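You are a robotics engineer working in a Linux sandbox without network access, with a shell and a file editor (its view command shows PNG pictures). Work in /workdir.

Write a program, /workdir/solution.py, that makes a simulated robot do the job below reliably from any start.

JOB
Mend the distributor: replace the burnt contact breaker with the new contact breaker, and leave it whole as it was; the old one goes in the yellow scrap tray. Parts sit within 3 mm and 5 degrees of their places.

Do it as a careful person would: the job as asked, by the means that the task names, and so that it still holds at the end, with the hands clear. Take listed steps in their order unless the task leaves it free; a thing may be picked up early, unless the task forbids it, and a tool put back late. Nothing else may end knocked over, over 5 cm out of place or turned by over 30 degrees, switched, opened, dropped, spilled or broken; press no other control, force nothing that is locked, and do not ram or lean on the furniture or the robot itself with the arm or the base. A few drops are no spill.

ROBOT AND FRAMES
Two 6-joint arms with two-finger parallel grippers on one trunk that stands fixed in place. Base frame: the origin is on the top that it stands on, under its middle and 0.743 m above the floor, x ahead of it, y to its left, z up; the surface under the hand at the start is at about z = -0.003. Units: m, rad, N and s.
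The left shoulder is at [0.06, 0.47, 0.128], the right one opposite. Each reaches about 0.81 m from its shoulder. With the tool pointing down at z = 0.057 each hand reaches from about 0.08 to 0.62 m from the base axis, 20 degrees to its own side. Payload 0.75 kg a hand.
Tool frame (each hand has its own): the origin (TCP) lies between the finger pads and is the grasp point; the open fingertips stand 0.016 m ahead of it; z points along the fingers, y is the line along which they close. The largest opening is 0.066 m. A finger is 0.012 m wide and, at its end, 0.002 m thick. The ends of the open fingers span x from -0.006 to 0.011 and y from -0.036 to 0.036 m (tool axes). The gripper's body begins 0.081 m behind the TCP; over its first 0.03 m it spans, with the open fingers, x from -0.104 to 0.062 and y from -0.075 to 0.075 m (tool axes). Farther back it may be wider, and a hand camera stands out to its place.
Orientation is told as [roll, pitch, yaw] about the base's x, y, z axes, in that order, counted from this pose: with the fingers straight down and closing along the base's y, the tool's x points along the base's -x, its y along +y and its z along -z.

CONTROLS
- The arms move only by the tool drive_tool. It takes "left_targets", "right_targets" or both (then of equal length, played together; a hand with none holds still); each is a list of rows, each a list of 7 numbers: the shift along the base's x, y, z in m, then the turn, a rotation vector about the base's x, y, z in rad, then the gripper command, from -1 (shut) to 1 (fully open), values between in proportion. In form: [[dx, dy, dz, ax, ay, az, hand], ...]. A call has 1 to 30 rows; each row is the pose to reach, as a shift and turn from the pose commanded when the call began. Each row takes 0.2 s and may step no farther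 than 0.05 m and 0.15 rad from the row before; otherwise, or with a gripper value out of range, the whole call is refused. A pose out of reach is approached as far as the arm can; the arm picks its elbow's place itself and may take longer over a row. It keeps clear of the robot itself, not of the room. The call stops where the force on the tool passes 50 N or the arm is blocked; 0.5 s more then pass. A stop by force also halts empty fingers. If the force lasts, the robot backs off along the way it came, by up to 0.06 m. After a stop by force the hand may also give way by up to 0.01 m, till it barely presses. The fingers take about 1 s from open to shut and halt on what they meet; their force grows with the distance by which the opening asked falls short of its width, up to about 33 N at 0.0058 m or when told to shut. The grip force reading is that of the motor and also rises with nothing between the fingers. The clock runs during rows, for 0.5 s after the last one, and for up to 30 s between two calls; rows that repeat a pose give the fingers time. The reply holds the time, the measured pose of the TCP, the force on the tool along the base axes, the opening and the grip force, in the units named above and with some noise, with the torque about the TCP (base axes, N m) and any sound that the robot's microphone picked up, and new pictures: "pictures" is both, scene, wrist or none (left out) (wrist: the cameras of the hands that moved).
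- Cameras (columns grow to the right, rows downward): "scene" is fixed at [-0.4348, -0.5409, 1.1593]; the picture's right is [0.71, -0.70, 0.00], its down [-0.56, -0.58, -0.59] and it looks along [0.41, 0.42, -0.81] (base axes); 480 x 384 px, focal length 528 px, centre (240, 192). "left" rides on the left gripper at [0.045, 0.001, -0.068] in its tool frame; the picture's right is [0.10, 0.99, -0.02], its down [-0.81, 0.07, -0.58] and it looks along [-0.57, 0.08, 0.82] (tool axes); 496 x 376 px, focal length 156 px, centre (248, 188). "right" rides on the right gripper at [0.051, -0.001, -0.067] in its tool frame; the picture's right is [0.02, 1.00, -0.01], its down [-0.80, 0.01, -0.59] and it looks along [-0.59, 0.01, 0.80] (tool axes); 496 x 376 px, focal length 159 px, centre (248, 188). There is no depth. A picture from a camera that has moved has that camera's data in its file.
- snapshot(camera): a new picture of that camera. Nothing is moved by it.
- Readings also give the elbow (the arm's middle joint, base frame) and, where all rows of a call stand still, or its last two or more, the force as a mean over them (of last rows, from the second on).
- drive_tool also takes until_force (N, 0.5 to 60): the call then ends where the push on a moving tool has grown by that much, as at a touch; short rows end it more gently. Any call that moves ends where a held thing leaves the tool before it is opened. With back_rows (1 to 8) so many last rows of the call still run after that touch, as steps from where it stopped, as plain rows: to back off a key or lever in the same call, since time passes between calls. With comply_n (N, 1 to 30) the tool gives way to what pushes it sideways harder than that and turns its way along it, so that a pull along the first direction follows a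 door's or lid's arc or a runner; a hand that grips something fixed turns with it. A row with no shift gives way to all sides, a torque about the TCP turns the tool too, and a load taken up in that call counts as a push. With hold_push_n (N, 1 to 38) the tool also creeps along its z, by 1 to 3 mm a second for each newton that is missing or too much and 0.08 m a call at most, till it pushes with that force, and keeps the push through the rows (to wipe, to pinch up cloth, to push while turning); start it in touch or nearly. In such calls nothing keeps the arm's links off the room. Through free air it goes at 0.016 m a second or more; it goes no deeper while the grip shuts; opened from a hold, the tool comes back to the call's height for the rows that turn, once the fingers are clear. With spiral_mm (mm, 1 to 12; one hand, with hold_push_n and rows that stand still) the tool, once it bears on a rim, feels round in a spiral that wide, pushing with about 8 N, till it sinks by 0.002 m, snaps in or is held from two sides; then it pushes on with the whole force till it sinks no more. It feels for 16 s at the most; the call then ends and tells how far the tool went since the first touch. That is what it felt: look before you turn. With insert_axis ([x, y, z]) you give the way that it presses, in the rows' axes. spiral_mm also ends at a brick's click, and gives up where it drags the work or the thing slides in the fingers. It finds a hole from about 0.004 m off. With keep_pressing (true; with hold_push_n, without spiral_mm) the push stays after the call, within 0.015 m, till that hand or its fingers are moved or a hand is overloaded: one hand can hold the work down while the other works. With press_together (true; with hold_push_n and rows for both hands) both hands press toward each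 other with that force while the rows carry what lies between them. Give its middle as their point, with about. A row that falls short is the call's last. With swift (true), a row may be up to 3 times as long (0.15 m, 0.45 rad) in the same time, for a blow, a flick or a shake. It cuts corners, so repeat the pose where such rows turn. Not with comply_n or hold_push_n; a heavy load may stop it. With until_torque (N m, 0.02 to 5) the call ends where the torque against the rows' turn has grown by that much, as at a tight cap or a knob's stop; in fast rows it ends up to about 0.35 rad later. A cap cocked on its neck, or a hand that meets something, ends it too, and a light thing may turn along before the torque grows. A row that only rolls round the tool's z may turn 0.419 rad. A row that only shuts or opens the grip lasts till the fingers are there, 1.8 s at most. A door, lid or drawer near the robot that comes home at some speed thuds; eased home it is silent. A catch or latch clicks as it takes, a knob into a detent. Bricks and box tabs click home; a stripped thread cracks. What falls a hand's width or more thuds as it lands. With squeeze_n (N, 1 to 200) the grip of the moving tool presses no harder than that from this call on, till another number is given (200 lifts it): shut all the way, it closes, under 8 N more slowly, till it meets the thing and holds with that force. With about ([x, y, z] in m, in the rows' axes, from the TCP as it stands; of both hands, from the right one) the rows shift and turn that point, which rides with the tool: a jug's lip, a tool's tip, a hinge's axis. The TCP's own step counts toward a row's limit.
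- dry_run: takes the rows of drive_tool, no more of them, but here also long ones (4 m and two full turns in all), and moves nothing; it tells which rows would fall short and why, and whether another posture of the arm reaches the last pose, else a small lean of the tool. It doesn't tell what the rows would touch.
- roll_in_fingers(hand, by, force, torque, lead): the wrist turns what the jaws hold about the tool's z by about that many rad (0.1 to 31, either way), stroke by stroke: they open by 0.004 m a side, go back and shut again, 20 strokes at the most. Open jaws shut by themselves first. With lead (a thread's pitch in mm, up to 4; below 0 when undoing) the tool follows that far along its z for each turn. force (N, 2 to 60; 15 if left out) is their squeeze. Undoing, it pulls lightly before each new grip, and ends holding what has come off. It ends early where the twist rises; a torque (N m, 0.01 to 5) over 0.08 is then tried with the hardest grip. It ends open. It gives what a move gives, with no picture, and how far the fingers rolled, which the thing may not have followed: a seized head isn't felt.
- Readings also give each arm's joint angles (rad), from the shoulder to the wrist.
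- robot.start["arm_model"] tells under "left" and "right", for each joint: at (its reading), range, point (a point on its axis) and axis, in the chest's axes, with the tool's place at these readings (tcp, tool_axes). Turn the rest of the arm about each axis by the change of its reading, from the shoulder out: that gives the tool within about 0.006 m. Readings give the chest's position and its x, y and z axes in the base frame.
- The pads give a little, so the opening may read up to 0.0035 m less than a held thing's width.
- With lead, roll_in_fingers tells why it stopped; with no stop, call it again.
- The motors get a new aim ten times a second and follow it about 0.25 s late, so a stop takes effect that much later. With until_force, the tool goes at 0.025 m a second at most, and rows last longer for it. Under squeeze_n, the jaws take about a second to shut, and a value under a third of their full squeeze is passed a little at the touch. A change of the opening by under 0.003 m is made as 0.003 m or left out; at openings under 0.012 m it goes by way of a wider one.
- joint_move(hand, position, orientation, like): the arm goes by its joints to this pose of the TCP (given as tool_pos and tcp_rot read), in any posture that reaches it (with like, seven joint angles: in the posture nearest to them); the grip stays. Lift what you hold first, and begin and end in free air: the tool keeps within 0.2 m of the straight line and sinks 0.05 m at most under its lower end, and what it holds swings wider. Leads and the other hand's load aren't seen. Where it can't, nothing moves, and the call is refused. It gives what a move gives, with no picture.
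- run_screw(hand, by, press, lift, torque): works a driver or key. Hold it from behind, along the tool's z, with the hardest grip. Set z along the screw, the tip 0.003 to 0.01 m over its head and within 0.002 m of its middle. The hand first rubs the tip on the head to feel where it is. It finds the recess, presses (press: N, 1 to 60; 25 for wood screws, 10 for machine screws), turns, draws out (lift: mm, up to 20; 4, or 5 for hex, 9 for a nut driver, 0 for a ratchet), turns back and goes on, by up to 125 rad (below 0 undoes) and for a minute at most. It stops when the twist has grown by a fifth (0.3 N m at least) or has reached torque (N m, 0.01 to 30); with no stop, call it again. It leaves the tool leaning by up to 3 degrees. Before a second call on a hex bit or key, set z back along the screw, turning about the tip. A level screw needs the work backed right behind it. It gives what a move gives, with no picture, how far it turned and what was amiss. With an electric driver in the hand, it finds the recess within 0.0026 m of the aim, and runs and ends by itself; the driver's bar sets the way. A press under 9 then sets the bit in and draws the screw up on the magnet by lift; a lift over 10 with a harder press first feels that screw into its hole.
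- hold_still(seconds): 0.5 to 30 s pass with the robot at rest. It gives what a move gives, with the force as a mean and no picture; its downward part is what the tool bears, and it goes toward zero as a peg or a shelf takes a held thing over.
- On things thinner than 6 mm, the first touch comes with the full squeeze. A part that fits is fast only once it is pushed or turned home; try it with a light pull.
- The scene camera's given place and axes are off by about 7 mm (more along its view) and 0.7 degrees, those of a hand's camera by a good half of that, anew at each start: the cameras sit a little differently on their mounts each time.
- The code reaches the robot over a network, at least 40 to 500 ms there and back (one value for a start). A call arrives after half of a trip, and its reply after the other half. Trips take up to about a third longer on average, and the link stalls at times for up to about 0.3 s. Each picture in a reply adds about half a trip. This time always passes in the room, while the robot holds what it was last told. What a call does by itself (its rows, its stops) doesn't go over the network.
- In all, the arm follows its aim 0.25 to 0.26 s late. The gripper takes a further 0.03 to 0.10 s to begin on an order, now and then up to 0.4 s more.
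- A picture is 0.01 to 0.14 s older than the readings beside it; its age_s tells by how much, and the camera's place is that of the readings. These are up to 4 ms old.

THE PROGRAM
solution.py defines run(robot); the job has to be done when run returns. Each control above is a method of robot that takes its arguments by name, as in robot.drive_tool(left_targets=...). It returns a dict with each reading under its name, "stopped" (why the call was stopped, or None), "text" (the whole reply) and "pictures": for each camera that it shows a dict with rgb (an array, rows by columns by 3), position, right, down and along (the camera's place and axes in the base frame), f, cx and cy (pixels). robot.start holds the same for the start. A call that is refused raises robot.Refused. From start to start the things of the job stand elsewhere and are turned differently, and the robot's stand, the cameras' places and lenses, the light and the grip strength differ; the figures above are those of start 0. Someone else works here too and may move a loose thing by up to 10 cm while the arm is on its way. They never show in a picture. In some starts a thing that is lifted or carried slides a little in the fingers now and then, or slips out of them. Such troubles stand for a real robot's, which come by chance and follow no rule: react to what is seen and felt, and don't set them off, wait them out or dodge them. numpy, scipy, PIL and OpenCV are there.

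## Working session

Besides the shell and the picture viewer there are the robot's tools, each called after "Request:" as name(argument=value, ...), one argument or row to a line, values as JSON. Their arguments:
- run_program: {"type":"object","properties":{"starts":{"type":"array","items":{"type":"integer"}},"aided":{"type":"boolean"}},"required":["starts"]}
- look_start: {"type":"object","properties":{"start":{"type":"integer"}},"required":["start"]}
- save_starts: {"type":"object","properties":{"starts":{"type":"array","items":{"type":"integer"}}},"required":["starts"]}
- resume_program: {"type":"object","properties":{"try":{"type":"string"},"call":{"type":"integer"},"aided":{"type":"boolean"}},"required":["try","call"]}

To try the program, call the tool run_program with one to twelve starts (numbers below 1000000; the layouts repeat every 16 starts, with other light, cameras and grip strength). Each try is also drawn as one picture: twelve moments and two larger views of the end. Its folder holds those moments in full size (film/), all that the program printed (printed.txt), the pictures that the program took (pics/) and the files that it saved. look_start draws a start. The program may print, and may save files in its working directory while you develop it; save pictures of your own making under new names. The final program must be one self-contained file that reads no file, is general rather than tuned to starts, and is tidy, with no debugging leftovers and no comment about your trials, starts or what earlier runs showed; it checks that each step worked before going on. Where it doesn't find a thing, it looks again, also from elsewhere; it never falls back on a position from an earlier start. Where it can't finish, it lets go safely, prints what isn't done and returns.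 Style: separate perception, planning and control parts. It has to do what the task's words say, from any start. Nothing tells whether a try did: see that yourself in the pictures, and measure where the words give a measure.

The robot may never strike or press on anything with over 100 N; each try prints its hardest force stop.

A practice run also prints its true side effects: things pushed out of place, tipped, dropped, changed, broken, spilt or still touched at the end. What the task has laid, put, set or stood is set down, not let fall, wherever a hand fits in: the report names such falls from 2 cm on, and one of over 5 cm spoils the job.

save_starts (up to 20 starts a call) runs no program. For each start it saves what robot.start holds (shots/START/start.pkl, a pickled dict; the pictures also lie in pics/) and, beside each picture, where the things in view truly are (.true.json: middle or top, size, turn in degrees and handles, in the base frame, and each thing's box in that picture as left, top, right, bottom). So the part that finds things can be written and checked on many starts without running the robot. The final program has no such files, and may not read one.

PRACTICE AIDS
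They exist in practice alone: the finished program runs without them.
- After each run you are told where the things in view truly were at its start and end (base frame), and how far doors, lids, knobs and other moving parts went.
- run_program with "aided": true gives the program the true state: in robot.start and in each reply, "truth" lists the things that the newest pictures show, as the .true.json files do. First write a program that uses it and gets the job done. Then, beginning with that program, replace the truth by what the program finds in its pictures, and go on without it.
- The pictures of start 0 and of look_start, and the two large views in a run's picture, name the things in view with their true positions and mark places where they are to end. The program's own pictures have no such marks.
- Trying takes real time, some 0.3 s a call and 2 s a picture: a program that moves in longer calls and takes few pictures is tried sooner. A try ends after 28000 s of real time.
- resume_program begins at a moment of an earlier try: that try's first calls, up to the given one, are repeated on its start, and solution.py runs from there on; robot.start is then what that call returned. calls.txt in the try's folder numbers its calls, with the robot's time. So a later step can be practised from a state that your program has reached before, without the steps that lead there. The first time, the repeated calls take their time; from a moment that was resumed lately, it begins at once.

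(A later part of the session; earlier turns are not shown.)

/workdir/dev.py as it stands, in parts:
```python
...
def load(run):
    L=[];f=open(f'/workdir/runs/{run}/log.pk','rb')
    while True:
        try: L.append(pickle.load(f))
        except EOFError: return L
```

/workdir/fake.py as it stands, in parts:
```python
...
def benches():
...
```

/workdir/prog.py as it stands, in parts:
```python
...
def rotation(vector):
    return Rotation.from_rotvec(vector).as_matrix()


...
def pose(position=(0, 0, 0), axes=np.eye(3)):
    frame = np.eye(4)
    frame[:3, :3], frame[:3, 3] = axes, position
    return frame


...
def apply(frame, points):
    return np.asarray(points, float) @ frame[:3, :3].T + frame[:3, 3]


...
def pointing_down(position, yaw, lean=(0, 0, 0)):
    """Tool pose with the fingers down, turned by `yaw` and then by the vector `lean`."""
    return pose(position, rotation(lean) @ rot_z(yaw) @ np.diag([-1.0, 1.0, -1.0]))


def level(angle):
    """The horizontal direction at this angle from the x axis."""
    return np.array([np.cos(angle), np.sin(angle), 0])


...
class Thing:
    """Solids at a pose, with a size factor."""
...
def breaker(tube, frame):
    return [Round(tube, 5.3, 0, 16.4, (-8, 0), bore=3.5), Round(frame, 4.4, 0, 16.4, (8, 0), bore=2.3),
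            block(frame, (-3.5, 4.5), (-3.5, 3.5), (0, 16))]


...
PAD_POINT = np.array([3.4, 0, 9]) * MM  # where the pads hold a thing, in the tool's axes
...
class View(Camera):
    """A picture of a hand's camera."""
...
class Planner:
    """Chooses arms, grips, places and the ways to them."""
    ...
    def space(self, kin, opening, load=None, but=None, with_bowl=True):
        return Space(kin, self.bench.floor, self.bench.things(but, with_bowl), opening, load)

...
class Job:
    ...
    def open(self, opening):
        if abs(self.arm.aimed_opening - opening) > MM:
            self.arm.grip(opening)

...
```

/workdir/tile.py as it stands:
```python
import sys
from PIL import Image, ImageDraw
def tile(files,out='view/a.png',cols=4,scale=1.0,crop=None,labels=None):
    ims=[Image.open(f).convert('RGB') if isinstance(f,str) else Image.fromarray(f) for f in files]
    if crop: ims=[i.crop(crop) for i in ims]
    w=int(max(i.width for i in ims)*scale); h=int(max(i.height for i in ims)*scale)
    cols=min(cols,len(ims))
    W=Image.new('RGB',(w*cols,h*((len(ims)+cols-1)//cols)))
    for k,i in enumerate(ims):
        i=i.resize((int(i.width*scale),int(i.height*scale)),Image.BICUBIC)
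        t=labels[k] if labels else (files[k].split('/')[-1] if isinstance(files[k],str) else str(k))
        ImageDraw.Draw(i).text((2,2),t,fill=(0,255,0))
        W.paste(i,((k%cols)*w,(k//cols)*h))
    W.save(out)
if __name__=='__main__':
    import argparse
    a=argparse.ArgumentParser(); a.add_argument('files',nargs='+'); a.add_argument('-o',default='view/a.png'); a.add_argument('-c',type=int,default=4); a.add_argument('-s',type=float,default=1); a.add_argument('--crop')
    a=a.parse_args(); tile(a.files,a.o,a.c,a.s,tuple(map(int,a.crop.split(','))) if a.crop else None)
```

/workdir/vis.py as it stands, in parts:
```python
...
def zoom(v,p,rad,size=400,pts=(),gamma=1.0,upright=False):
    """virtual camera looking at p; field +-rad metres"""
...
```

View /workdir/runs/016_start0/film.png

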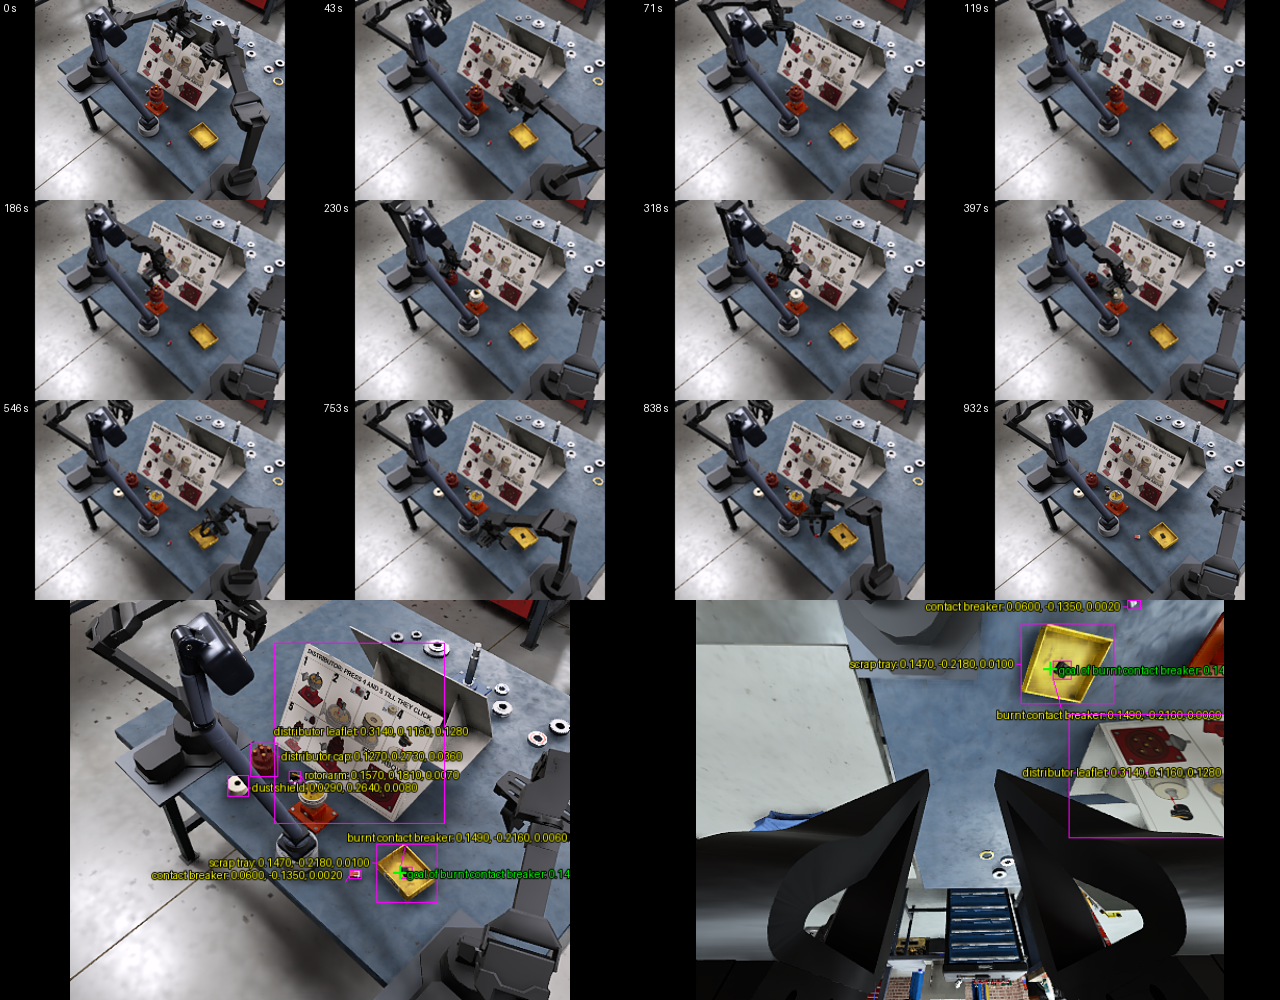

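```bash
cd /workdir; grep -v "travel\|settle" runs/016_start0/out.txt | cut -c1-260 | awk 'NR>128' | head -75
```

```text
#436    grip 18.9 -> 19.1 {}
#438   has_moved new breaker False TRUE [   6.00 -133.00   -3.00] yaw -175.0 tilt 0
#442    creep r -> True dir [ 0.04 -0.07 -1.00] miss [-0.25 -1.46 -0.12] [-0.30 -0.10  0.06] 11.5/3 8.1/2 3.7/3 -0.2/2
#447    creep r -> True dir [ 0.04  0.02 -1.00] miss [ 0.95 -1.75 -0.10] [-0.33 -0.23 -0.06] 11.4/0 8.8/2 4.5/2 -0.1/2
#452    creep r -> True dir [ 0.01  0.18 -0.98] miss [ 0.62 -1.37  0.55] [-0.05  0.07  0.18] 10.5/0 9.2/2 3.8/3 0.8/2
#453   has_moved new breaker False TRUE [   6.00 -133.00   -3.00] yaw -175.0 tilt 0
#455    creep r -> False dir [-0.04  0.08 -1.00] miss [ 0.27 -0.20 12.69] [-0.01  0.12 -0.16] 12.7/6 12.7/9
#456 !!!! new breaker: the fingers did not get round it; trying again
#456   choose_grip new breaker R w 8.8 [ -10.64 -133.25   14.05] yaw 144 lean 0 cpu 0.3
#458    grip 66.0 -> 65.8 {}
#463   measure new breaker True [   1.25 -134.99   -4.92] yaw -177.8 tilt 0.0 TRUE [   7.00 -134.00   -3.00] yaw -178.0 tilt 0
#463   choose_grip new breaker R w 25.7 [   1.84 -138.37   14.14] yaw -88 lean 0 cpu 0.2
#464    grip 35.9 -> 35.6 {}
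#468   has_moved new breaker False TRUE [   7.00 -134.00   -3.00] yaw -178.0 tilt 0
#472    creep r -> True dir [-0.07 -0.19 -0.98] miss [ 1.44 -1.29  0.12] [-0.18 -0.19 -0.03] 12.0/2 8.1/2 3.9/3 -0.0/2
#477    creep r -> True dir [-0.03  0.02 -1.00] miss [-0.36 -1.31  0.40] [-0.29  0.09 -0.03] 11.9/0 9.0/2 4.3/3 0.4/2
#478   has_moved new breaker False TRUE [   7.00 -134.00   -3.00] yaw -178.0 tilt 0
#484    creep r -> True dir [ 0.02  0.08 -1.00] miss [-0.10 -0.38  0.46] [-0.18 -0.10  0.02] 14.6/3 10.6/2 7.8/3 4.7/2 2.2/3 0.5/2
#485    grip 0.0 -> 24.9 {'squeeze_n': 200}
#486    relax r clicked False 0.1/5 side [-0.00  0.00]
#493    creep r -> True dir [ 0.00 -0.00  1.00] miss [-0.45 -0.20 -0.52] [ 0.06  0.07 -0.05] 17.8/4 13.9/5 10.4/5 7.5/5 2.9/4 1.3/5 0.5/4
#494   in hand: moved [-0.92  0.30  0.94] [ 0.07 -1.08  0.20] score 1.43 [   0.83 -136.06   11.35] yaw -178.0 tilt 1.1 TRUE [   6.00 -134.00   14.00] yaw -178.0 tilt 0 w 24.9
#494   choose_way way_to_goal [ 96.55  63.25 106.53] yaw -5 lean 2 cpu 0.1
#499   in hand: moved [-11.33   0.11   0.66] [ -0.15 -33.59  -0.71] score 2.11 [ 95.37  74.73 116.53] yaw -94.7 tilt 32.9 TRUE [ 90.00  77.00 121.00] yaw -95.0 tilt 2 w 24.9
#499   choose_way way_to_bench [  53.43 -136.74   17.99] yaw 46 lean 35 cpu 0.2
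#505    creep r -> True dir [-0.74 -0.07  0.67] miss [ 0.15 -0.23  0.73] [ 0.10  0.06 -0.22] 13.1/1 9.8/1 9.1/1 4.3/3 1.2/1 -0.4/1
#508   in hand: moved [ 0.37 -0.04  0.20] [-0.09  0.28  0.42] score 1.74 [  49.59 -141.60   14.50] yaw -44.0 tilt 0.4 TRUE [  52.00 -143.00   21.00] yaw -44.0 tilt 35 w 24.9
#516    creep r -> True dir [ 0.01  0.05 -1.00] miss [ 0.16 -0.48  0.04] [-0.02 -0.25 -0.11] 21.9/3 18.6/3 15.7/2 13.3/2 10.4/2 6.4/2 4.1/3 0.1/2
#517 !!!! new breaker: it did not come to rest where it should; trying again
#518   in hand: moved [0.00 0.03 0.08] [-0.02  0.08 -0.19] score 1.65 [  49.56 -140.35   11.47] yaw -43.8 tilt 0.7 TRUE [  52.00 -141.00   18.00] yaw -44.0 tilt 35 w 24.9
#518   choose_way way_to_bench [  53.64 -136.50   18.03] yaw 46 lean 34 cpu 0.2
#520   in hand: moved [ 0.14  0.02 -0.24] [-0.03 -0.07  0.10] score 1.73 [  50.54 -139.82   11.83] yaw -43.9 tilt 0.5 TRUE [  53.00 -141.00   18.00] yaw -44.0 tilt 35 w 24.9
#528    creep r -> True dir [-0.02 -0.01 -1.00] miss [-0.53 -2.70  0.33] [-0.73  0.20 -0.03] 19.8/-3 17.3/-0 15.6/2 13.4/2 10.8/2 7.2/2 4.1/3 0.3/2
#529 !!!! new breaker: it did not come to rest where it should; trying again
#530   in hand: moved [ 0.06 -0.01 -0.15] [-0.07 -0.09  0.07] score 1.79 [  50.21 -138.40   12.16] yaw -44.0 tilt 0.3 TRUE [  53.00 -140.00   18.00] yaw -44.0 tilt 34 w 24.9
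#530   choose_way way_to_bench [  53.65 -136.50   17.58] yaw 46 lean 35 cpu 0.2
#532   in hand: moved [ 0.05 -0.00 -0.08] [-0.04 -0.01  0.07] score 1.79 [  50.40 -138.69   12.25] yaw -44.1 tilt 0.3 TRUE [  53.00 -140.00   18.00] yaw -44.0 tilt 34 w 24.9
#541    creep r -> True dir [-0.01 -0.07 -1.00] miss [-0.75 -1.51  0.57] [-0.38  0.16  0.09] 22.0/1 21.4/2 18.1/2 14.8/3 11.2/3 7.7/2 3.6/3 1.7/2 0.5/2
#542 !!!! new breaker: it did not come to rest where it should; trying again
#543   in hand: moved [-0.13  0.04  0.24] [-0.01  0.04 -0.22] score 1.68 [  50.29 -139.20   12.61] yaw -43.9 tilt 0.4 TRUE [  53.00 -140.00   19.00] yaw -44.0 tilt 35 w 24.9
#543   choose_way way_to_bench [  53.65 -136.48   17.76] yaw 46 lean 35 cpu 0.2
#545   in hand: moved [ 0.09  0.02 -0.02] [-0.04  0.17 -0.10] score 1.67 [  50.24 -139.23   12.68] yaw -43.8 tilt 0.5 TRUE [  53.00 -140.00   19.00] yaw -44.0 tilt 35 w 24.9
#554    creep r -> True dir [-0.01 -0.05 -1.00] miss [-0.25 -0.72  0.47] [-0.07  0.03  0.02] 21.8/-2 20.2/1 17.7/2 16.2/1 12.4/3 8.8/2 4.7/3 1.6/3 0.4/2
#555 !!!! new breaker: it did not come to rest where it should; trying again
#556   in hand: moved [-0.04  0.00  0.10] [-0.05  0.02  0.01] score 1.76 [  50.03 -140.97   13.30] yaw -43.4 tilt 0.7 TRUE [  53.00 -142.00   20.00] yaw -43.0 tilt 35 w 24.9
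#556   choose_way way_to_bench [  53.63 -136.45   17.82] yaw 46 lean 34 cpu 0.2
#558   in hand: moved [-0.10  0.03  0.08] [-0.02  0.06  0.16] score 1.84 [  50.56 -140.67   13.94] yaw -43.8 tilt 0.6 TRUE [  53.00 -142.00   20.00] yaw -43.0 tilt 35 w 24.9
#568    creep r -> True dir [-0.02  0.01 -1.00] miss [ 0.38 -0.44  0.41] [-0.08 -0.12 -0.16] 22.8/-1 21.2/-0 18.8/2 15.0/3 11.8/3 8.3/3 3.7/3 2.0/2 0.9/2 0.4/3
#569 !!!! new breaker: it did not come to rest where it should; trying again
#570   in hand: moved [ 0.08 -0.03 -0.09] [-0.07 -0.01  0.04] score 1.81 [  50.44 -139.19   13.95] yaw -43.9 tilt 0.3 TRUE [  53.00 -140.00   20.00] yaw -44.0 tilt 35 w 24.9
#570   choose_way way_to_bench [  53.61 -136.49   17.82] yaw 46 lean 34 cpu 0.2
#572   in hand: moved [ 0.03  0.01 -0.12] [-0.01 -0.15  0.04] score 1.80 [  50.46 -139.15   14.07] yaw -44.0 tilt 0.2 TRUE [  53.00 -140.00   20.00] yaw -44.0 tilt 35 w 24.9
#582    creep r -> True dir [-0.01 -0.05 -1.00] miss [-0.71 -0.72  0.50] [ 0.08  0.14 -0.03] 22.8/-0 20.1/1 18.4/2 14.8/3 12.2/1 8.6/2 5.4/3 1.8/3 0.9/2 0.5/4
#583 !!!! new breaker: it did not come to rest where it should; trying again
#584   in hand: moved [ 0.15  0.01 -0.08] [-0.02  0.11 -0.17] score 1.73 [  49.21 -139.79   12.63] yaw -43.8 tilt 0.4 TRUE [  52.00 -141.00   18.00] yaw -44.0 tilt 35 w 24.9
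#584   choose_way way_to_bench [  53.64 -136.44   17.55] yaw 46 lean 34 cpu 0.2
#586   in hand: moved [ 0.05  0.02 -0.10] [-0.02 -0.08 -0.07] score 1.75 [  49.21 -139.77   12.74] yaw -43.8 tilt 0.4 TRUE [  52.00 -141.00   18.00] yaw -44.0 tilt 35 w 24.9
#595    creep r -> True dir [ 0.04 -0.02 -1.00] miss [ 0.40 -1.03  0.61] [-0.36 -0.04  0.10] 21.9/-1 20.4/1 19.1/3 15.9/2 12.7/2 9.1/2 5.2/1 2.0/2 0.6/4
#596 !!!! new breaker: it did not come to rest where it should; trying again
#596 !!!! Stopped: the new breaker did not get to its place. Not done: fit the new breaker, put the dust shield back, put the rotor arm back, put the cap back.
#597   in hand: moved [ 0.02  0.00 -0.09] [-0.04 -0.04  0.04] score 1.81 [  49.97 -140.10   12.74] yaw -43.5 tilt 0.3 TRUE [  53.00 -141.00   18.00] yaw -43.0 tilt 35 w 24.9
#597   choose_way way_to_bench [  53.63 -136.43   17.34] yaw 47 lean 35 cpu 0.2
#599   in hand: moved [ 0.13  0.01 -0.16] [-0.03  0.02  0.01] score 1.83 [  49.96 -140.12   12.94] yaw -43.5 tilt 0.3 TRUE [  53.00 -141.00   18.00] yaw -43.0 tilt 35 w 24.9
#611    creep r -> False dir [ 0.02 -0.01 -1.00] miss [-0.19 -1.95  0.73] [-0.38  0.36  0.07] 22.4/-0 21.1/3 18.1/2 15.3/1 12.1/1 8.8/2 5.4/2 2.3/2 0.8/4 0.8/9 0.8/11 0.7/15
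#612    relax r clicked False 0.1/-1 side [-0.10  0.10]
#613    grip 35.9 -> 35.9 {}
#621    creep r -> True dir [0.42 0.40 0.81] miss [-0.32  0.53  0.43] [ 0.30 -0.05  0.06] 21.5/3 17.7/2 16.8/3 14.4/3 10.3/3 7.4/3 4.4/3 -0.4/4
#624    creep r -> True dir [0.45 0.38 0.81] miss [-0.43  0.01  0.06] [0.12 0.09 0.03] 4.8/3 2.0/4 0.1/4
```

```bash
cd /workdir && cat > rp.py <<'E'
"""dev: replay helpers"""
from vis import *
import dev,glob,prog
def job(run,step):
    f=glob.glob('/workdir/runs/%s/ck_*_s%d.pkl'%(run,step))[0]; return pickle.load(open(f,'rb'))
def views(run,j):
    out={}
    for n,name,k,d in dev.load(run):
        if name=='snapshot' and k['camera']!='scene':
            a=j.arms[k['camera']=='right']; v=View(a.kin,d['pictures'][a.hand],d.get(a.hand+'_gripper_width',w[a.hand])); v.truth={t['name']:t for t in d.get('truth',[]) or []}; v.n=n; out[n]=v
        elif 'left_gripper_width' in d: w={h:d[h+'_gripper_width'] for h in('left','right')}
    return out
E
python - <<'E'
from rp import *
r='016_start0'; j=job(r,4); V=views(r,j); print(list(V))
zs=[]
for n in (280,282,286,299,307,325,336,349,351):
    v=V[n]; p=apply(v.tool,PAD_POINT) if n>310 else j.bench.burnt.thing.centre
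    zs.append(zoom(v,p,.03,400,gamma=.6))
for n in [n for n in V if n>440][:11]:
    v=V[n]; p=apply(v.tool,PAD_POINT) if v.opening<.03 else j.bench.breaker.thing.centre
    zs.append(zoom(v,p,.03,400,gamma=.8))
tile(zs,'view/a.png',5)
E
```

```text
[4, 6, 8, 10, 12, 14, 16, 18, 20, 22, 24, 26, 28, 30, 32, 35, 37, 39, 41, 43, 45, 47, 49, 51, 53, 55, 57, 59, 61, 63, 66, 69, 72, 74, 77, 80, 85, 91, 115, 122, 150, 152, 154, 157, 162, 180, 187, 212, 214, 218, 222, 228, 248, 255, 280, 282, 286, 299, 307, 325, 336, 347, 349, 351, 353, 363, 365, 376, 378, 389, 391, 402, 404, 431, 433, 435, 438, 453, 459, 461, 463, 468, 478, 494, 499, 508, 518, 520, 530, 532, 543, 545, 556, 558, 570, 572, 584, 586, 597, 599]
```

View /workdir/view/a.png

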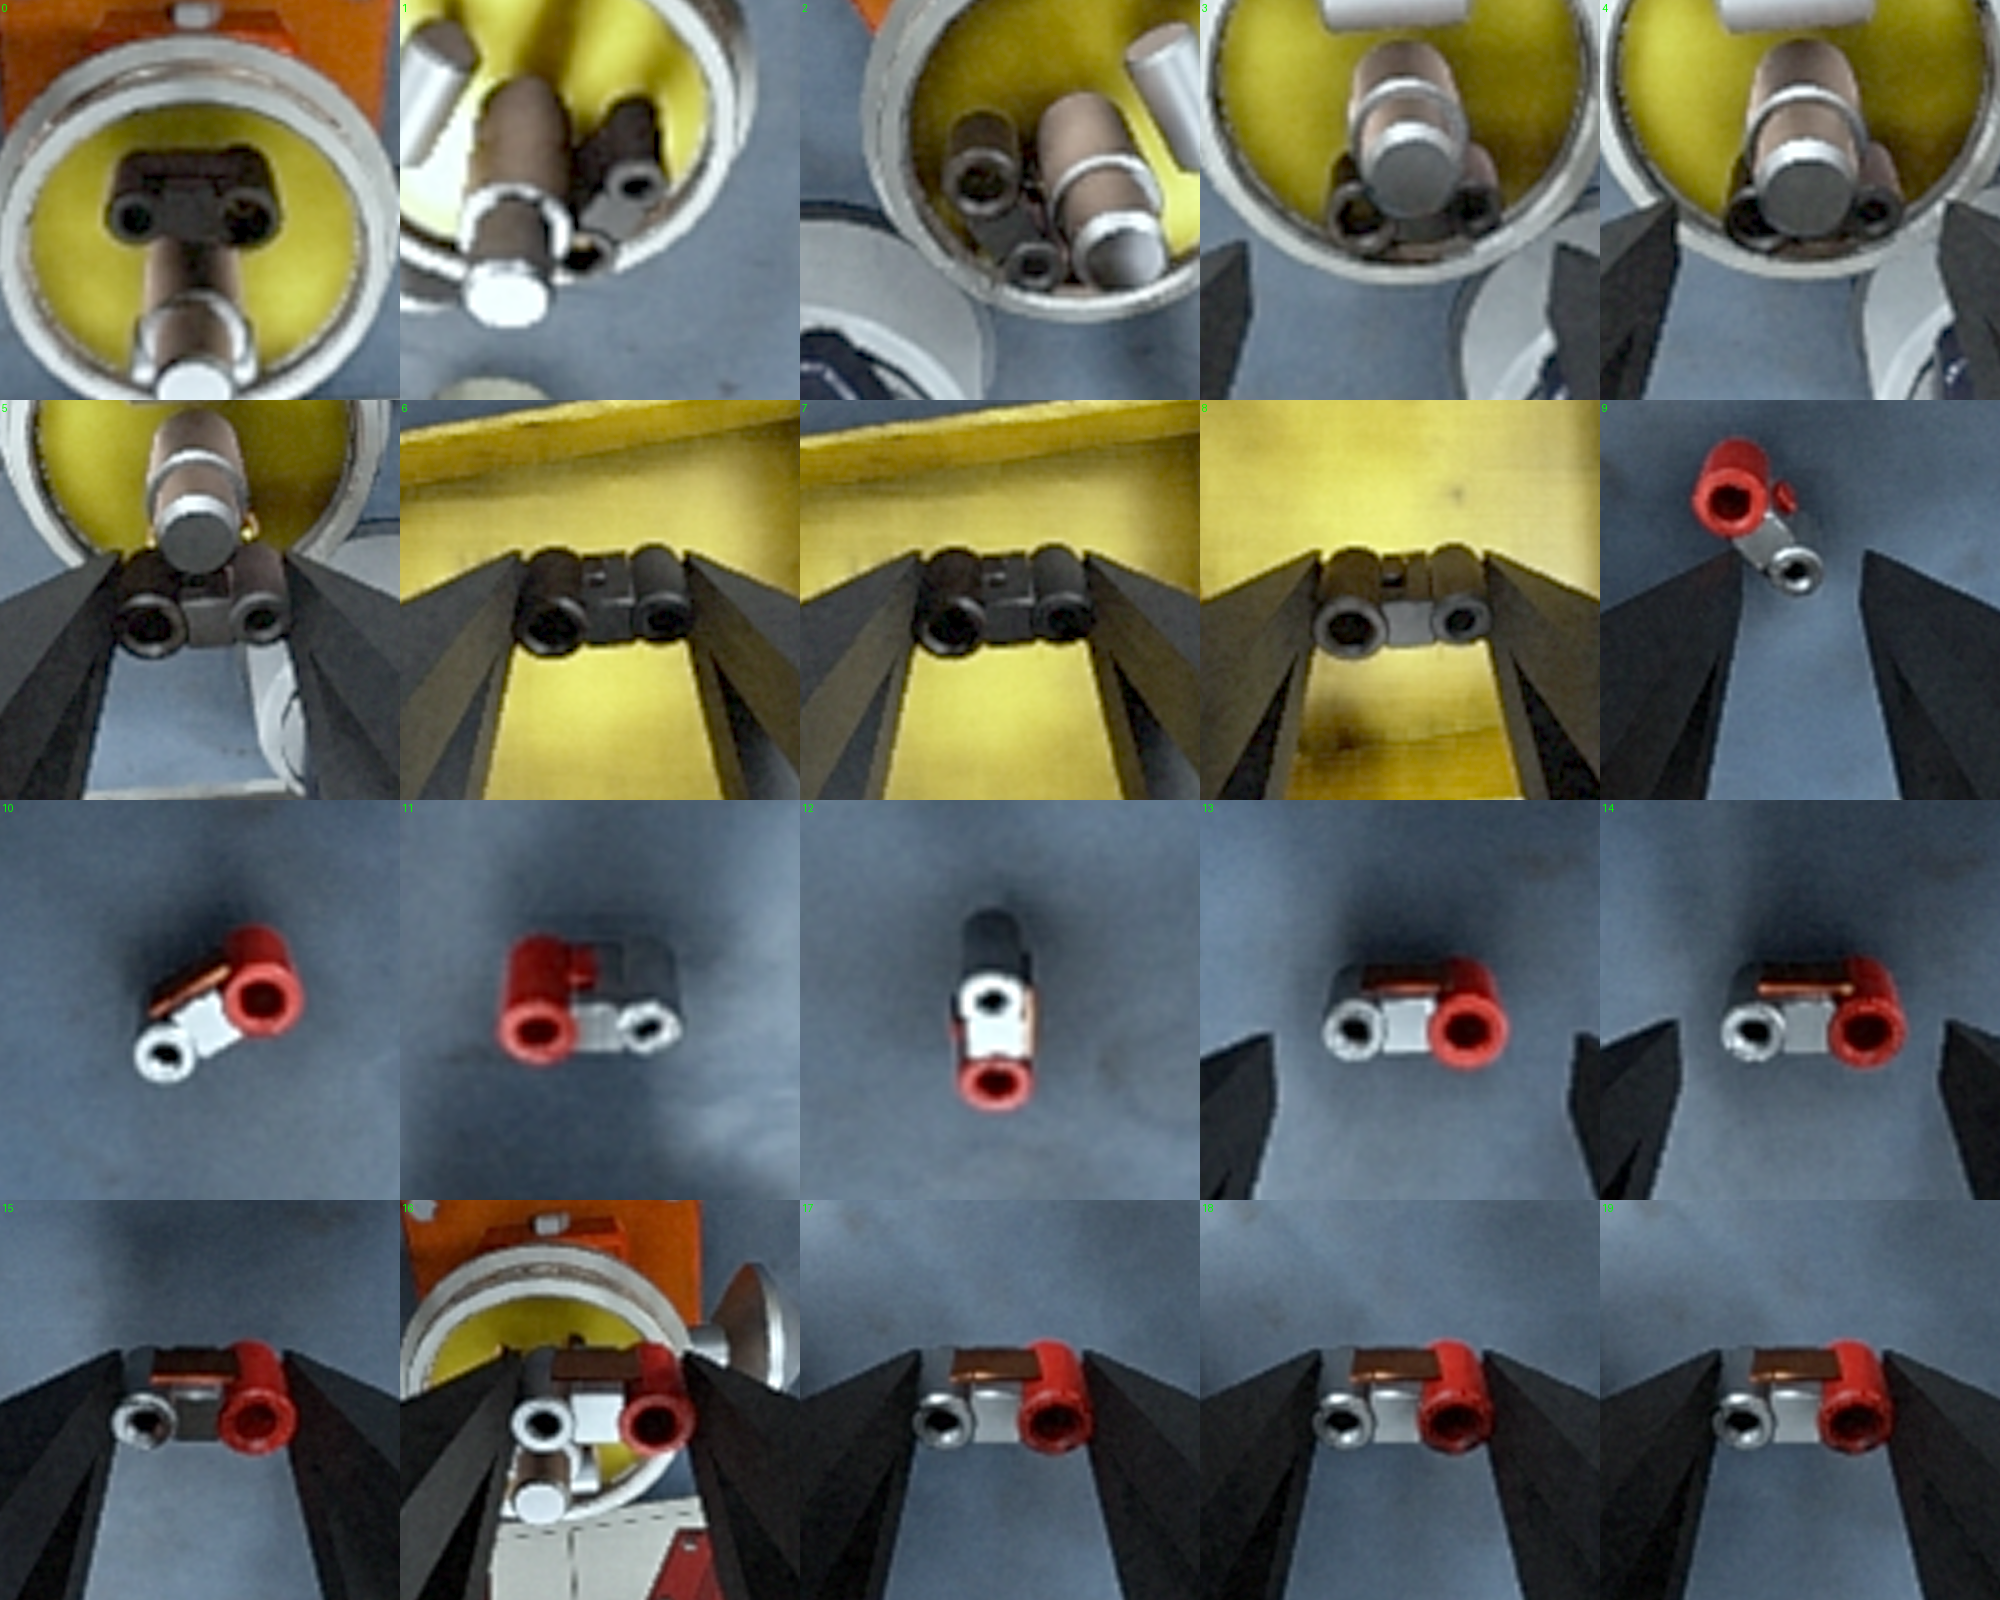

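```bash
cd /workdir
cat > t17.py <<'E'
from fake import *
for n,arms,b in benches():
    if str(n) not in sys.argv[1:]: continue
    for p in b.parts[:4]: p.thing=None
    P=Planner(b,[a.kin for a in arms]); part=b.breaker; print(n)
    holds=[Hold((-0.45,0,10),25.7,(90,270),True),Hold((-8,0,10),10.6,(0,180),False),Hold((9,0,10),8.8,(0,180),False)]
    for side,skew in ((0,0),(0,10),(10,0),(10,10),(20,0)):
      R=[]
      for a in arms:
        for h in holds:
          sp=P.space(a.kin,h.width*b.scale*MM+.008,None,part)
          for yaw in {c+d for c in h.yaws for d in (-skew,skew)}:
            for lean in range(-80,81,10):
              for sd in {-side,side}:
                pads=pointing_down(np.multiply(h.point,b.scale*MM),yaw*DEG,lean*DEG*level((yaw+90)*DEG))
                pads[:3,:3]=rotation(sd*DEG*level(yaw*DEG))@pads[:3,:3]
                T=part.thing.frame@pads@pose(-PAD_POINT); R.append((sp.gap(T),a.hand[0],h.width,yaw,lean,sd))
      print('  side',side,'skew',skew,*['%.1f %s |'%(r[0]/MM,' '.join(map(str,r[1:]))) for r in sorted(R)[::-1][:5]])
E
(python t17.py 32 34 35 36 37 > /tmp/a.txt &  python t17.py 38 39 44 45 46 > /tmp/b.txt; wait); cat /tmp/a.txt /tmp/b.txt
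```

```text
32
  side 0 skew 0 44.5 r 25.7 90 20 0 | 39.6 r 25.7 270 -20 0 | 29.3 r 8.8 180 -40 0 | 28.4 r 8.8 0 30 0 | 26.4 r 8.8 180 -30 0 |
  side 0 skew 10 44.6 r 25.7 80 20 0 | 40.3 r 25.7 80 10 0 | 39.8 r 25.7 100 10 0 | 39.1 r 25.7 280 -20 0 | 37.1 r 25.7 100 20 0 |
  side 10 skew 0 45.0 r 25.7 90 20 10 | 40.7 r 25.7 90 10 10 | 39.4 r 25.7 270 -20 -10 | 39.0 r 25.7 90 10 -10 | 38.0 r 10.6 0 0 -10 |
  side 10 skew 10 45.0 r 25.7 80 20 10 | 43.0 r 25.7 100 10 10 | 42.2 r 25.7 100 20 10 | 39.1 r 8.8 -10 10 -10 | 39.1 r 8.8 170 10 10 |
  side 20 skew 0 45.0 r 10.6 180 -10 20 | 45.0 r 10.6 180 -20 20 | 45.0 r 10.6 0 20 -20 | 45.0 r 10.6 0 10 -20 | 45.0 r 8.8 180 10 20 |
34
  side 0 skew 0 35.7 r 10.6 180 10 0 | 34.8 r 8.8 180 20 0 | 33.4 r 25.7 90 30 0 | 33.4 r 25.7 270 -30 0 | 32.4 r 10.6 180 20 0 |
  side 0 skew 10 37.1 r 25.7 100 30 0 | 36.9 r 25.7 280 -30 0 | 35.1 r 10.6 170 10 0 | 35.1 r 8.8 170 20 0 | 35.1 r 10.6 190 20 0 |
  side 10 skew 0 41.6 r 10.6 180 10 10 | 37.8 r 10.6 0 -10 -10 | 37.4 r 25.7 90 20 -10 | 35.8 r 25.7 270 -20 10 | 35.5 r 8.8 0 -20 -10 |
  side 10 skew 10 43.1 r 10.6 170 10 10 | 38.5 r 10.6 190 10 10 | 38.5 r 10.6 10 -10 -10 | 37.7 r 25.7 100 20 -10 | 37.2 r 8.8 170 20 10 |
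  side 20 skew 0 44.3 r 10.6 0 -10 -20 | 44.3 r 10.6 180 10 20 | 39.2 r 10.6 0 0 -20 | 36.5 r 8.8 0 -10 -20 | 31.0 r 10.6 0 10 -20 |
35
  side 0 skew 0 35.0 r 8.8 0 30 0 | 34.9 r 8.8 180 -30 0 | 30.3 r 8.8 180 -40 0 | 29.3 r 8.8 180 -20 0 | 29.3 r 8.8 0 20 0 |
  side 0 skew 10 34.2 r 8.8 190 -30 0 | 34.2 r 8.8 10 30 0 | 34.0 r 8.8 -10 30 0 | 34.0 r 8.8 170 -30 0 | 31.9 r 8.8 10 20 0 |
  side 10 skew 0 34.8 r 8.8 0 20 -10 | 34.8 r 8.8 180 -20 10 | 34.5 r 8.8 0 30 -10 | 33.9 r 8.8 180 -30 10 | 31.8 r 8.8 0 10 -10 |
  side 10 skew 10 38.8 r 8.8 170 -30 10 | 38.8 r 8.8 -10 30 -10 | 35.2 r 8.8 10 30 10 | 34.5 r 8.8 10 20 -10 | 34.3 r 8.8 190 -20 10 |
  side 20 skew 0 34.9 r 8.8 180 -30 20 | 34.9 r 8.8 0 30 -20 | 34.5 r 8.8 0 10 -20 | 33.5 r 8.8 180 -20 20 | 33.5 r 8.8 0 20 -20 |
36
  side 0 skew 0 6.4 l 25.7 270 -50 0 | 5.3 l 25.7 90 40 0 | 5.2 l 25.7 90 30 0 | 5.1 l 25.7 270 -40 0 | 5.0 l 25.7 270 -30 0 |
  side 0 skew 10 8.2 l 25.7 280 -50 0 | 6.3 l 25.7 100 40 0 | 4.1 l 25.7 260 -50 0 | 3.5 l 25.7 80 20 0 | 3.2 l 25.7 80 40 0 |
  side 10 skew 0 6.8 l 25.7 270 -50 10 | 5.4 l 25.7 270 -20 -10 | 5.3 l 25.7 90 20 10 | 5.0 l 25.7 90 40 -10 | 5.0 l 25.7 270 -40 10 |
  side 10 skew 10 8.0 l 25.7 280 -10 -10 | 7.6 l 25.7 280 -20 -10 | 7.1 l 25.7 100 30 10 | 7.0 l 25.7 280 -40 -10 | 7.0 l 25.7 100 40 10 |
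  side 20 skew 0 6.5 l 10.6 0 10 -20 | 4.2 l 10.6 180 -20 20 | 4.1 l 10.6 0 20 -20 | 2.4 l 10.6 0 0 -20 | 1.6 l 8.8 0 0 -20 |
37
  side 0 skew 0 3.0 r 25.7 270 10 0 | 3.0 l 25.7 270 10 0 | 2.2 r 25.7 90 -20 0 | 1.7 r 25.7 90 0 0 | 1.7 r 25.7 90 -10 0 |
  side 0 skew 10 4.4 r 8.8 170 -10 0 | 4.4 l 8.8 170 -10 0 | 4.2 r 25.7 100 -20 0 | 1.0 r 10.6 170 -20 0 | 1.0 l 10.6 170 -20 0 |
  side 10 skew 0 2.9 r 25.7 90 0 10 | 2.7 r 25.7 270 20 10 | 2.1 r 25.7 90 -20 -10 | 1.4 r 25.7 90 -30 -10 | 1.3 r 25.7 270 10 10 |
  side 10 skew 10 7.8 r 8.8 170 -10 10 | 7.8 l 8.8 170 -10 10 | 5.0 r 25.7 100 0 10 | 5.0 l 25.7 100 0 10 | 5.0 r 25.7 280 10 10 |
  side 20 skew 0 7.7 r 8.8 180 0 -20 | 5.8 r 8.8 180 10 -20 | 3.2 r 8.8 0 -20 20 | 3.0 r 8.8 180 20 -20 | 1.7 r 10.6 0 -10 20 |
38
  side 0 skew 0 -5.5 l 25.7 90 20 0 | -5.6 r 8.8 180 10 0 | -5.6 l 8.8 180 10 0 | -6.7 l 25.7 270 -20 0 | -7.1 r 10.6 0 10 0 |
  side 0 skew 10 3.4 l 25.7 100 30 0 | 3.0 l 25.7 280 -30 0 | -1.6 l 25.7 100 20 0 | -1.8 l 25.7 280 -20 0 | -5.7 r 25.7 100 10 0 |
  side 10 skew 0 1.8 l 25.7 90 20 -10 | 1.3 l 25.7 270 -30 10 | -0.0 r 8.8 180 10 10 | -0.0 l 8.8 180 10 10 | -3.8 r 8.8 0 -10 -10 |
  side 10 skew 10 4.7 r 8.8 10 0 -10 | 4.7 l 8.8 10 0 -10 | 2.4 l 25.7 260 -30 10 | 1.2 l 25.7 280 -30 10 | 1.0 l 25.7 80 20 -10 |
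  side 20 skew 0 4.5 l 8.8 0 -10 -20 | 4.5 l 8.8 180 10 20 | 3.7 l 8.8 0 0 -20 | 0.1 l 8.8 0 -20 -20 | -0.4 l 10.6 0 0 -20 |
39
  side 0 skew 0 8.8 l 10.6 0 -10 0 | 8.7 l 10.6 180 10 0 | 6.7 l 8.8 180 20 0 | 6.6 l 8.8 0 -20 0 | 5.9 l 10.6 0 0 0 |
  side 0 skew 10 10.1 r 25.7 280 -10 0 | 10.1 l 25.7 280 -10 0 | 8.1 l 8.8 -10 -20 0 | 8.1 l 10.6 10 -20 0 | 7.5 l 10.6 190 10 0 |
  side 10 skew 0 12.2 l 10.6 0 -30 10 | 11.7 l 10.6 180 20 -10 | 11.1 l 25.7 270 -10 10 | 10.3 l 10.6 0 -20 10 | 8.7 l 8.8 0 -30 10 |
  side 10 skew 10 13.3 l 10.6 10 -30 10 | 13.1 l 10.6 190 30 -10 | 12.9 l 10.6 -10 -20 10 | 12.2 l 25.7 280 -10 10 | 9.7 l 10.6 170 10 -10 |
  side 20 skew 0 5.4 l 10.6 180 10 -20 | 1.0 l 8.8 0 -20 20 | -1.4 r 8.8 180 -20 20 | -1.4 l 8.8 180 -20 20 | -2.2 l 8.8 0 10 -20 |
45
  side 0 skew 0 10.0 r 10.6 0 -10 0 | 10.0 l 10.6 0 -10 0 | 8.7 r 10.6 180 0 0 | 8.7 l 10.6 180 0 0 | 8.5 r 10.6 0 0 0 |
  side 0 skew 10 10.5 r 10.6 10 -10 0 | 10.5 l 10.6 10 -10 0 | 10.5 l 25.7 280 -10 0 | 9.6 r 10.6 190 0 0 | 9.6 l 10.6 190 0 0 |
  side 10 skew 0 11.2 r 10.6 0 0 -10 | 11.2 l 10.6 0 0 -10 | 9.5 r 10.6 0 10 -10 | 9.5 l 10.6 0 10 -10 | 8.7 r 10.6 0 -20 10 |
  side 10 skew 10 11.5 r 10.6 10 0 -10 | 11.5 l 10.6 10 0 -10 | 11.2 r 10.6 -10 0 -10 | 11.2 l 10.6 -10 0 -10 | 11.1 r 10.6 10 10 -10 |
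  side 20 skew 0 8.7 r 8.8 0 0 -20 | 8.7 l 8.8 0 0 -20 | 6.9 r 8.8 0 10 -20 | 6.9 l 8.8 0 10 -20 | 5.1 r 10.6 0 0 -20 |
46
  side 0 skew 0 34.2 r 10.6 180 20 0 | 24.7 r 10.6 180 10 0 | 24.7 l 10.6 180 10 0 | 21.2 r 10.6 0 -20 0 | 21.2 r 8.8 180 20 0 |
  side 0 skew 10 34.8 r 10.6 190 20 0 | 31.5 r 10.6 170 20 0 | 29.2 r 10.6 190 10 0 | 29.2 l 10.6 190 10 0 | 27.3 r 10.6 -10 -20 0 |
  side 10 skew 0 35.3 r 10.6 180 20 -10 | 32.4 r 10.6 180 20 10 | 28.8 r 10.6 180 10 -10 | 28.8 l 10.6 180 10 -10 | 24.3 r 10.6 180 10 10 |
  side 10 skew 10 31.8 r 10.6 170 20 -10 | 29.4 r 10.6 190 20 -10 | 29.1 r 10.6 170 20 10 | 28.4 r 10.6 190 20 10 | 28.3 r 10.6 190 10 -10 |
  side 20 skew 0 25.8 r 10.6 180 10 -20 | 25.8 l 10.6 180 10 -20 | 19.6 r 10.6 180 10 20 | 17.0 r 10.6 180 0 -20 | 17.0 l 10.6 180 0 -20 |
44
  side 0 skew 0 2.8 r 8.8 0 30 0 | 2.8 l 8.8 0 30 0 | 2.7 r 8.8 0 40 0 | 2.6 r 8.8 180 -40 0 | 2.6 l 8.8 180 -40 0 |
  side 0 skew 10 3.7 r 8.8 170 -40 0 | 3.4 r 8.8 170 -30 0 | 3.1 r 8.8 -10 30 0 | 3.1 l 8.8 -10 30 0 | 3.0 r 8.8 -10 10 0 |
  side 10 skew 0 2.7 r 8.8 180 -40 -10 | 2.1 r 8.8 0 30 10 | 2.1 l 8.8 0 30 10 | 1.9 r 8.8 180 -20 -10 | 1.9 r 8.8 0 20 10 |
  side 10 skew 10 3.8 r 25.7 260 -10 -10 | 3.8 l 25.7 260 -10 -10 | 3.0 r 8.8 -10 30 10 | 3.0 l 8.8 -10 30 10 | 3.0 r 8.8 170 -30 -10 |
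  side 20 skew 0 1.5 l 8.8 180 -30 -20 | 1.4 l 8.8 0 30 20 | 1.0 r 8.8 0 20 20 | 1.0 l 8.8 0 20 20 | 0.9 r 8.8 180 -20 -20 |
```

```bash
cd /workdir && cat > t20.py <<'E'
from fake import *
from scipy.optimize import minimize
def limits(sp,b,tool):
    names={id(t):n for n,t in zip(['mast','pole','footL','footR','stand','can','leaflet','tray','body'],[*b.mounts,*b.stand,b.leaflet,b.tray,b.body])}
    R=[]
    for ci,c in enumerate(sp.carried):
        for si,s in enumerate(c.solids):
            me=Thing([s],tool)
            for t in sp.things:
                for ti,ts in enumerate(t.solids):
                    o=Thing([ts],t.frame,t.scale); g=min(o.gap(me.outline),me.gap(o.outline))
                    if g<.015: R.append((g,'%s%d-%s%d'%('JP'[ci],si,names.get(id(t)),ti)))
    return ' '.join('%s:%.1f'%(n,g/MM) for g,n in sorted(R)[:5])
for n,arms,b in benches():
    if str(n) not in sys.argv[1:]: continue
    for p in b.parts[:4]: p.thing=None
    P=Planner(b,[a.kin for a in arms]); part=b.breaker; print(n)
    a=arms[0] if n in(36,38,39) else arms[1]
    holds=[Hold((-0.45,0,10),25.7,(90,270),True),Hold((-8,0,10),10.6,(0,180),False),Hold((9,0,10),8.8,(0,180),False)]
    for side,skew in ((0,10),(0,15),(10,10),(0,30)):
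      R=[]
      for h in holds:
        if skew>15 and h.fits_seat: continue
        sp=P.space(a.kin,h.width*b.scale*MM+.008+(.008 if skew>15 else 0),None,part)
        def T(x,yaw):
            sk,lean,sd=np.clip(x,[-skew,-70,-side],[skew,70,side]); yaw=yaw+sk
            pads=pointing_down(np.multiply(h.point,b.scale*MM),yaw*DEG,lean*DEG*level((yaw+90)*DEG))
            pads[:3,:3]=rotation(sd*DEG*level(yaw*DEG))@pads[:3,:3]
            return part.thing.frame@pads@pose(-PAD_POINT)
        for yaw in h.yaws:
            X=[np.array(x,float) for x in itertools.product(np.linspace(-skew,skew,3),range(-60,61,10),np.unique([-side,0,side]))]
            x=max(X,key=lambda x:sp.gap(T(x,yaw))); g=sp.gap(T(x,yaw))
            for st in (5,5,2.5,2.5,1.2,1.2):
                for d in itertools.product((-1,0,1),(-1,0,1),(-1,0,1) if side else (0,)):
                    y=np.clip(x+st*np.array(d),[-skew,-70,-side],[skew,70,side]); gy=sp.gap(T(y,yaw))
                    if gy>g: g,x=gy,y
            R.append((g,h.width,yaw,x,limits(sp,b,T(x,yaw))))
      print('  side',side,'skew',skew)
      for r in sorted(R,key=lambda r:-r[0])[:2]: print('     %.1f'%(r[0]/MM),*r[1:])
E
(python t20.py 36 37 > /tmp/a.txt &  python t20.py 38 44 > /tmp/b.txt; wait); cat /tmp/a.txt /tmp/b.txt
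```

```text
36
  side 0 skew 10
     8.5 25.7 270 [ 10.00 -52.50   0.00] J1-stand2:8.5 J0-mast1:10.2 J2-mast1:11.4 J2-mast2:12.1 J0-mast2:13.8
     7.5 25.7 90 [10.00 41.30  0.00] J0-stand2:7.5 P0-mast3:7.6 J1-mast1:9.6 J3-mast2:10.7 J3-mast1:11.4
  side 0 skew 15
     8.8 25.7 270 [ 12.50 -52.50   0.00] J0-mast1:8.8 J1-stand2:8.9 J2-mast1:9.7 J2-mast2:10.8 J0-mast2:12.4
     7.5 25.7 90 [10.00 41.30  0.00] J0-stand2:7.5 P0-mast3:7.6 J1-mast1:9.6 J3-mast2:10.7 J3-mast1:11.4
  side 10 skew 10
     8.7 25.7 270 [ 10.00 -52.50   1.20] J1-stand2:8.7 J0-mast1:9.4 J2-mast1:10.7 J2-mast2:11.1 J0-mast2:12.7
     8.1 25.7 90 [10.00 22.50 10.00] J0-stand2:8.1 P3-can1:8.6 P0-mast3:11.1 P3-can3:11.2 P3-can2:13.7
  side 0 skew 30
     -1.0 8.8 180 [ 26.30 -18.90   0.00] J1-stand2:-1.0 J3-can2:-0.5 J3-can3:-0.3 J1-can2:-0.2 P0-can2:0.2
     -1.0 8.8 0 [26.20 18.80  0.00] J0-stand2:-1.0 J2-can2:-0.5 J2-can3:-0.4 J0-can2:-0.3 J0-can3:0.3
37
  side 0 skew 10
     6.4 8.8 180 [-10.00  -8.70   0.00] P3-leaflet0:6.4 P0-body0:6.8 P0-stand0:8.1 P0-body1:10.8 P0-body2:13.3
     5.1 25.7 90 [ 10.00 -17.50   0.00] J1-stand2:5.1 P2-body6:6.2 P2-body5:6.7 P0-leaflet0:6.9 J0-leaflet0:14.0
  side 0 skew 15
     9.2 8.8 180 [-15.00  -6.30   0.00] P0-body0:9.2 P3-leaflet0:9.7 P0-stand0:11.2 P0-body1:13.7 J0-stand0:13.7
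     6.4 25.7 90 [ 15.00 -17.50   0.00] J1-stand2:6.4 P2-body6:7.2 P2-body5:7.9 P0-leaflet0:8.0 J0-leaflet0:13.5
  side 10 skew 10
     8.2 8.8 180 [ -8.80 -10.00  10.00] P3-leaflet0:8.2 P0-body0:8.4 P2-body2:8.6 J0-stand0:9.0 P0-stand0:9.3
     5.8 25.7 270 [10.00 11.30  7.60] J0-stand2:5.8 P2-leaflet0:6.2 P3-body0:6.7 P3-stand0:8.7 P3-body1:11.7
  side 0 skew 30
     12.6 8.8 180 [-27.50  -5.00   0.00] P3-leaflet0:12.6 P2-body2:12.6
     5.1 10.6 180 [-30.00 -16.20   0.00] J0-stand2:5.1 P3-leaflet0:9.7 J0-body0:14.7
38
  side 0 skew 10
     3.6 25.7 90 [ 9.90 31.10  0.00] J1-mast1:3.6 J1-mast0:4.0 P0-can1:4.2 P0-can3:5.9 P0-can2:8.4
     3.6 25.7 270 [  8.70 -32.40   0.00] P0-can1:3.6 J0-mast1:3.6 J0-mast0:4.0 P0-can3:5.4 P0-body0:7.0
  side 0 skew 15
     3.6 25.7 90 [ 9.90 31.10  0.00] J1-mast1:3.6 J1-mast0:4.0 P0-can1:4.2 P0-can3:5.9 P0-can2:8.4
     3.6 25.7 270 [  8.70 -32.40   0.00] P0-can1:3.6 J0-mast1:3.6 J0-mast0:4.0 P0-can3:5.4 P0-body0:7.0
  side 10 skew 10
     5.3 8.8 0 [ 10.00   1.20 -10.00] P2-can1:5.3 J0-mast1:5.5 P2-body4:5.6 J0-mast2:6.6 P2-body2:6.7
     3.9 25.7 270 [  3.70 -32.50   3.80] J0-mast0:3.9 P0-can1:3.9 P0-body0:4.1 J0-mast1:4.7 P0-can3:5.1
  side 0 skew 30
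     -3.0 8.8 0 [-30.00 -58.70   0.00] J0-mast1:-3.0 J2-mast1:-0.3 J0-mast2:0.9 J2-mast2:1.6 J0-mast0:4.5
     -3.2 10.6 0 [30.00 10.00  0.00] P2-body2:-3.2 P3-mast3:-2.7 P2-body1:-1.7 J0-mast1:-0.4 P2-body3:-0.1
44
  side 0 skew 10
     3.7 8.8 180 [-10.00 -41.20   0.00] J1-stand2:3.7 P0-leaflet0:11.7
     3.6 8.8 0 [-10.00  35.00   0.00] J0-stand2:3.6 P2-tray1:5.0 P2-tray4:5.4 P0-leaflet0:11.7
  side 0 skew 15
     4.9 25.7 270 [-15.00 -15.00   0.00] J0-stand2:4.9 J0-body0:9.0 J2-stand0:9.2 P3-leaflet0:10.4 J0-stand0:10.9
     3.8 8.8 180 [-15.00 -36.20   0.00] J1-stand2:3.8
  side 10 skew 10
     3.9 25.7 270 [-10.00  -8.80 -10.00] J0-body0:3.9 J0-stand2:3.9 J2-body0:4.7 J0-stand0:5.0 J2-stand0:5.7
     3.7 8.8 180 [-10.00 -42.50   3.80] J1-stand2:3.7 P0-leaflet0:7.7
  side 0 skew 30
     6.2 8.8 0 [30.00 12.50  0.00] J0-stand2:6.2 P3-body0:6.5 P3-body1:7.2 P3-body2:9.8 P3-body3:11.9
     5.4 8.8 180 [ 30.00 -13.80   0.00] J1-stand2:5.4 P2-body6:5.6 P2-body5:6.8 J0-stand2:13.7
```

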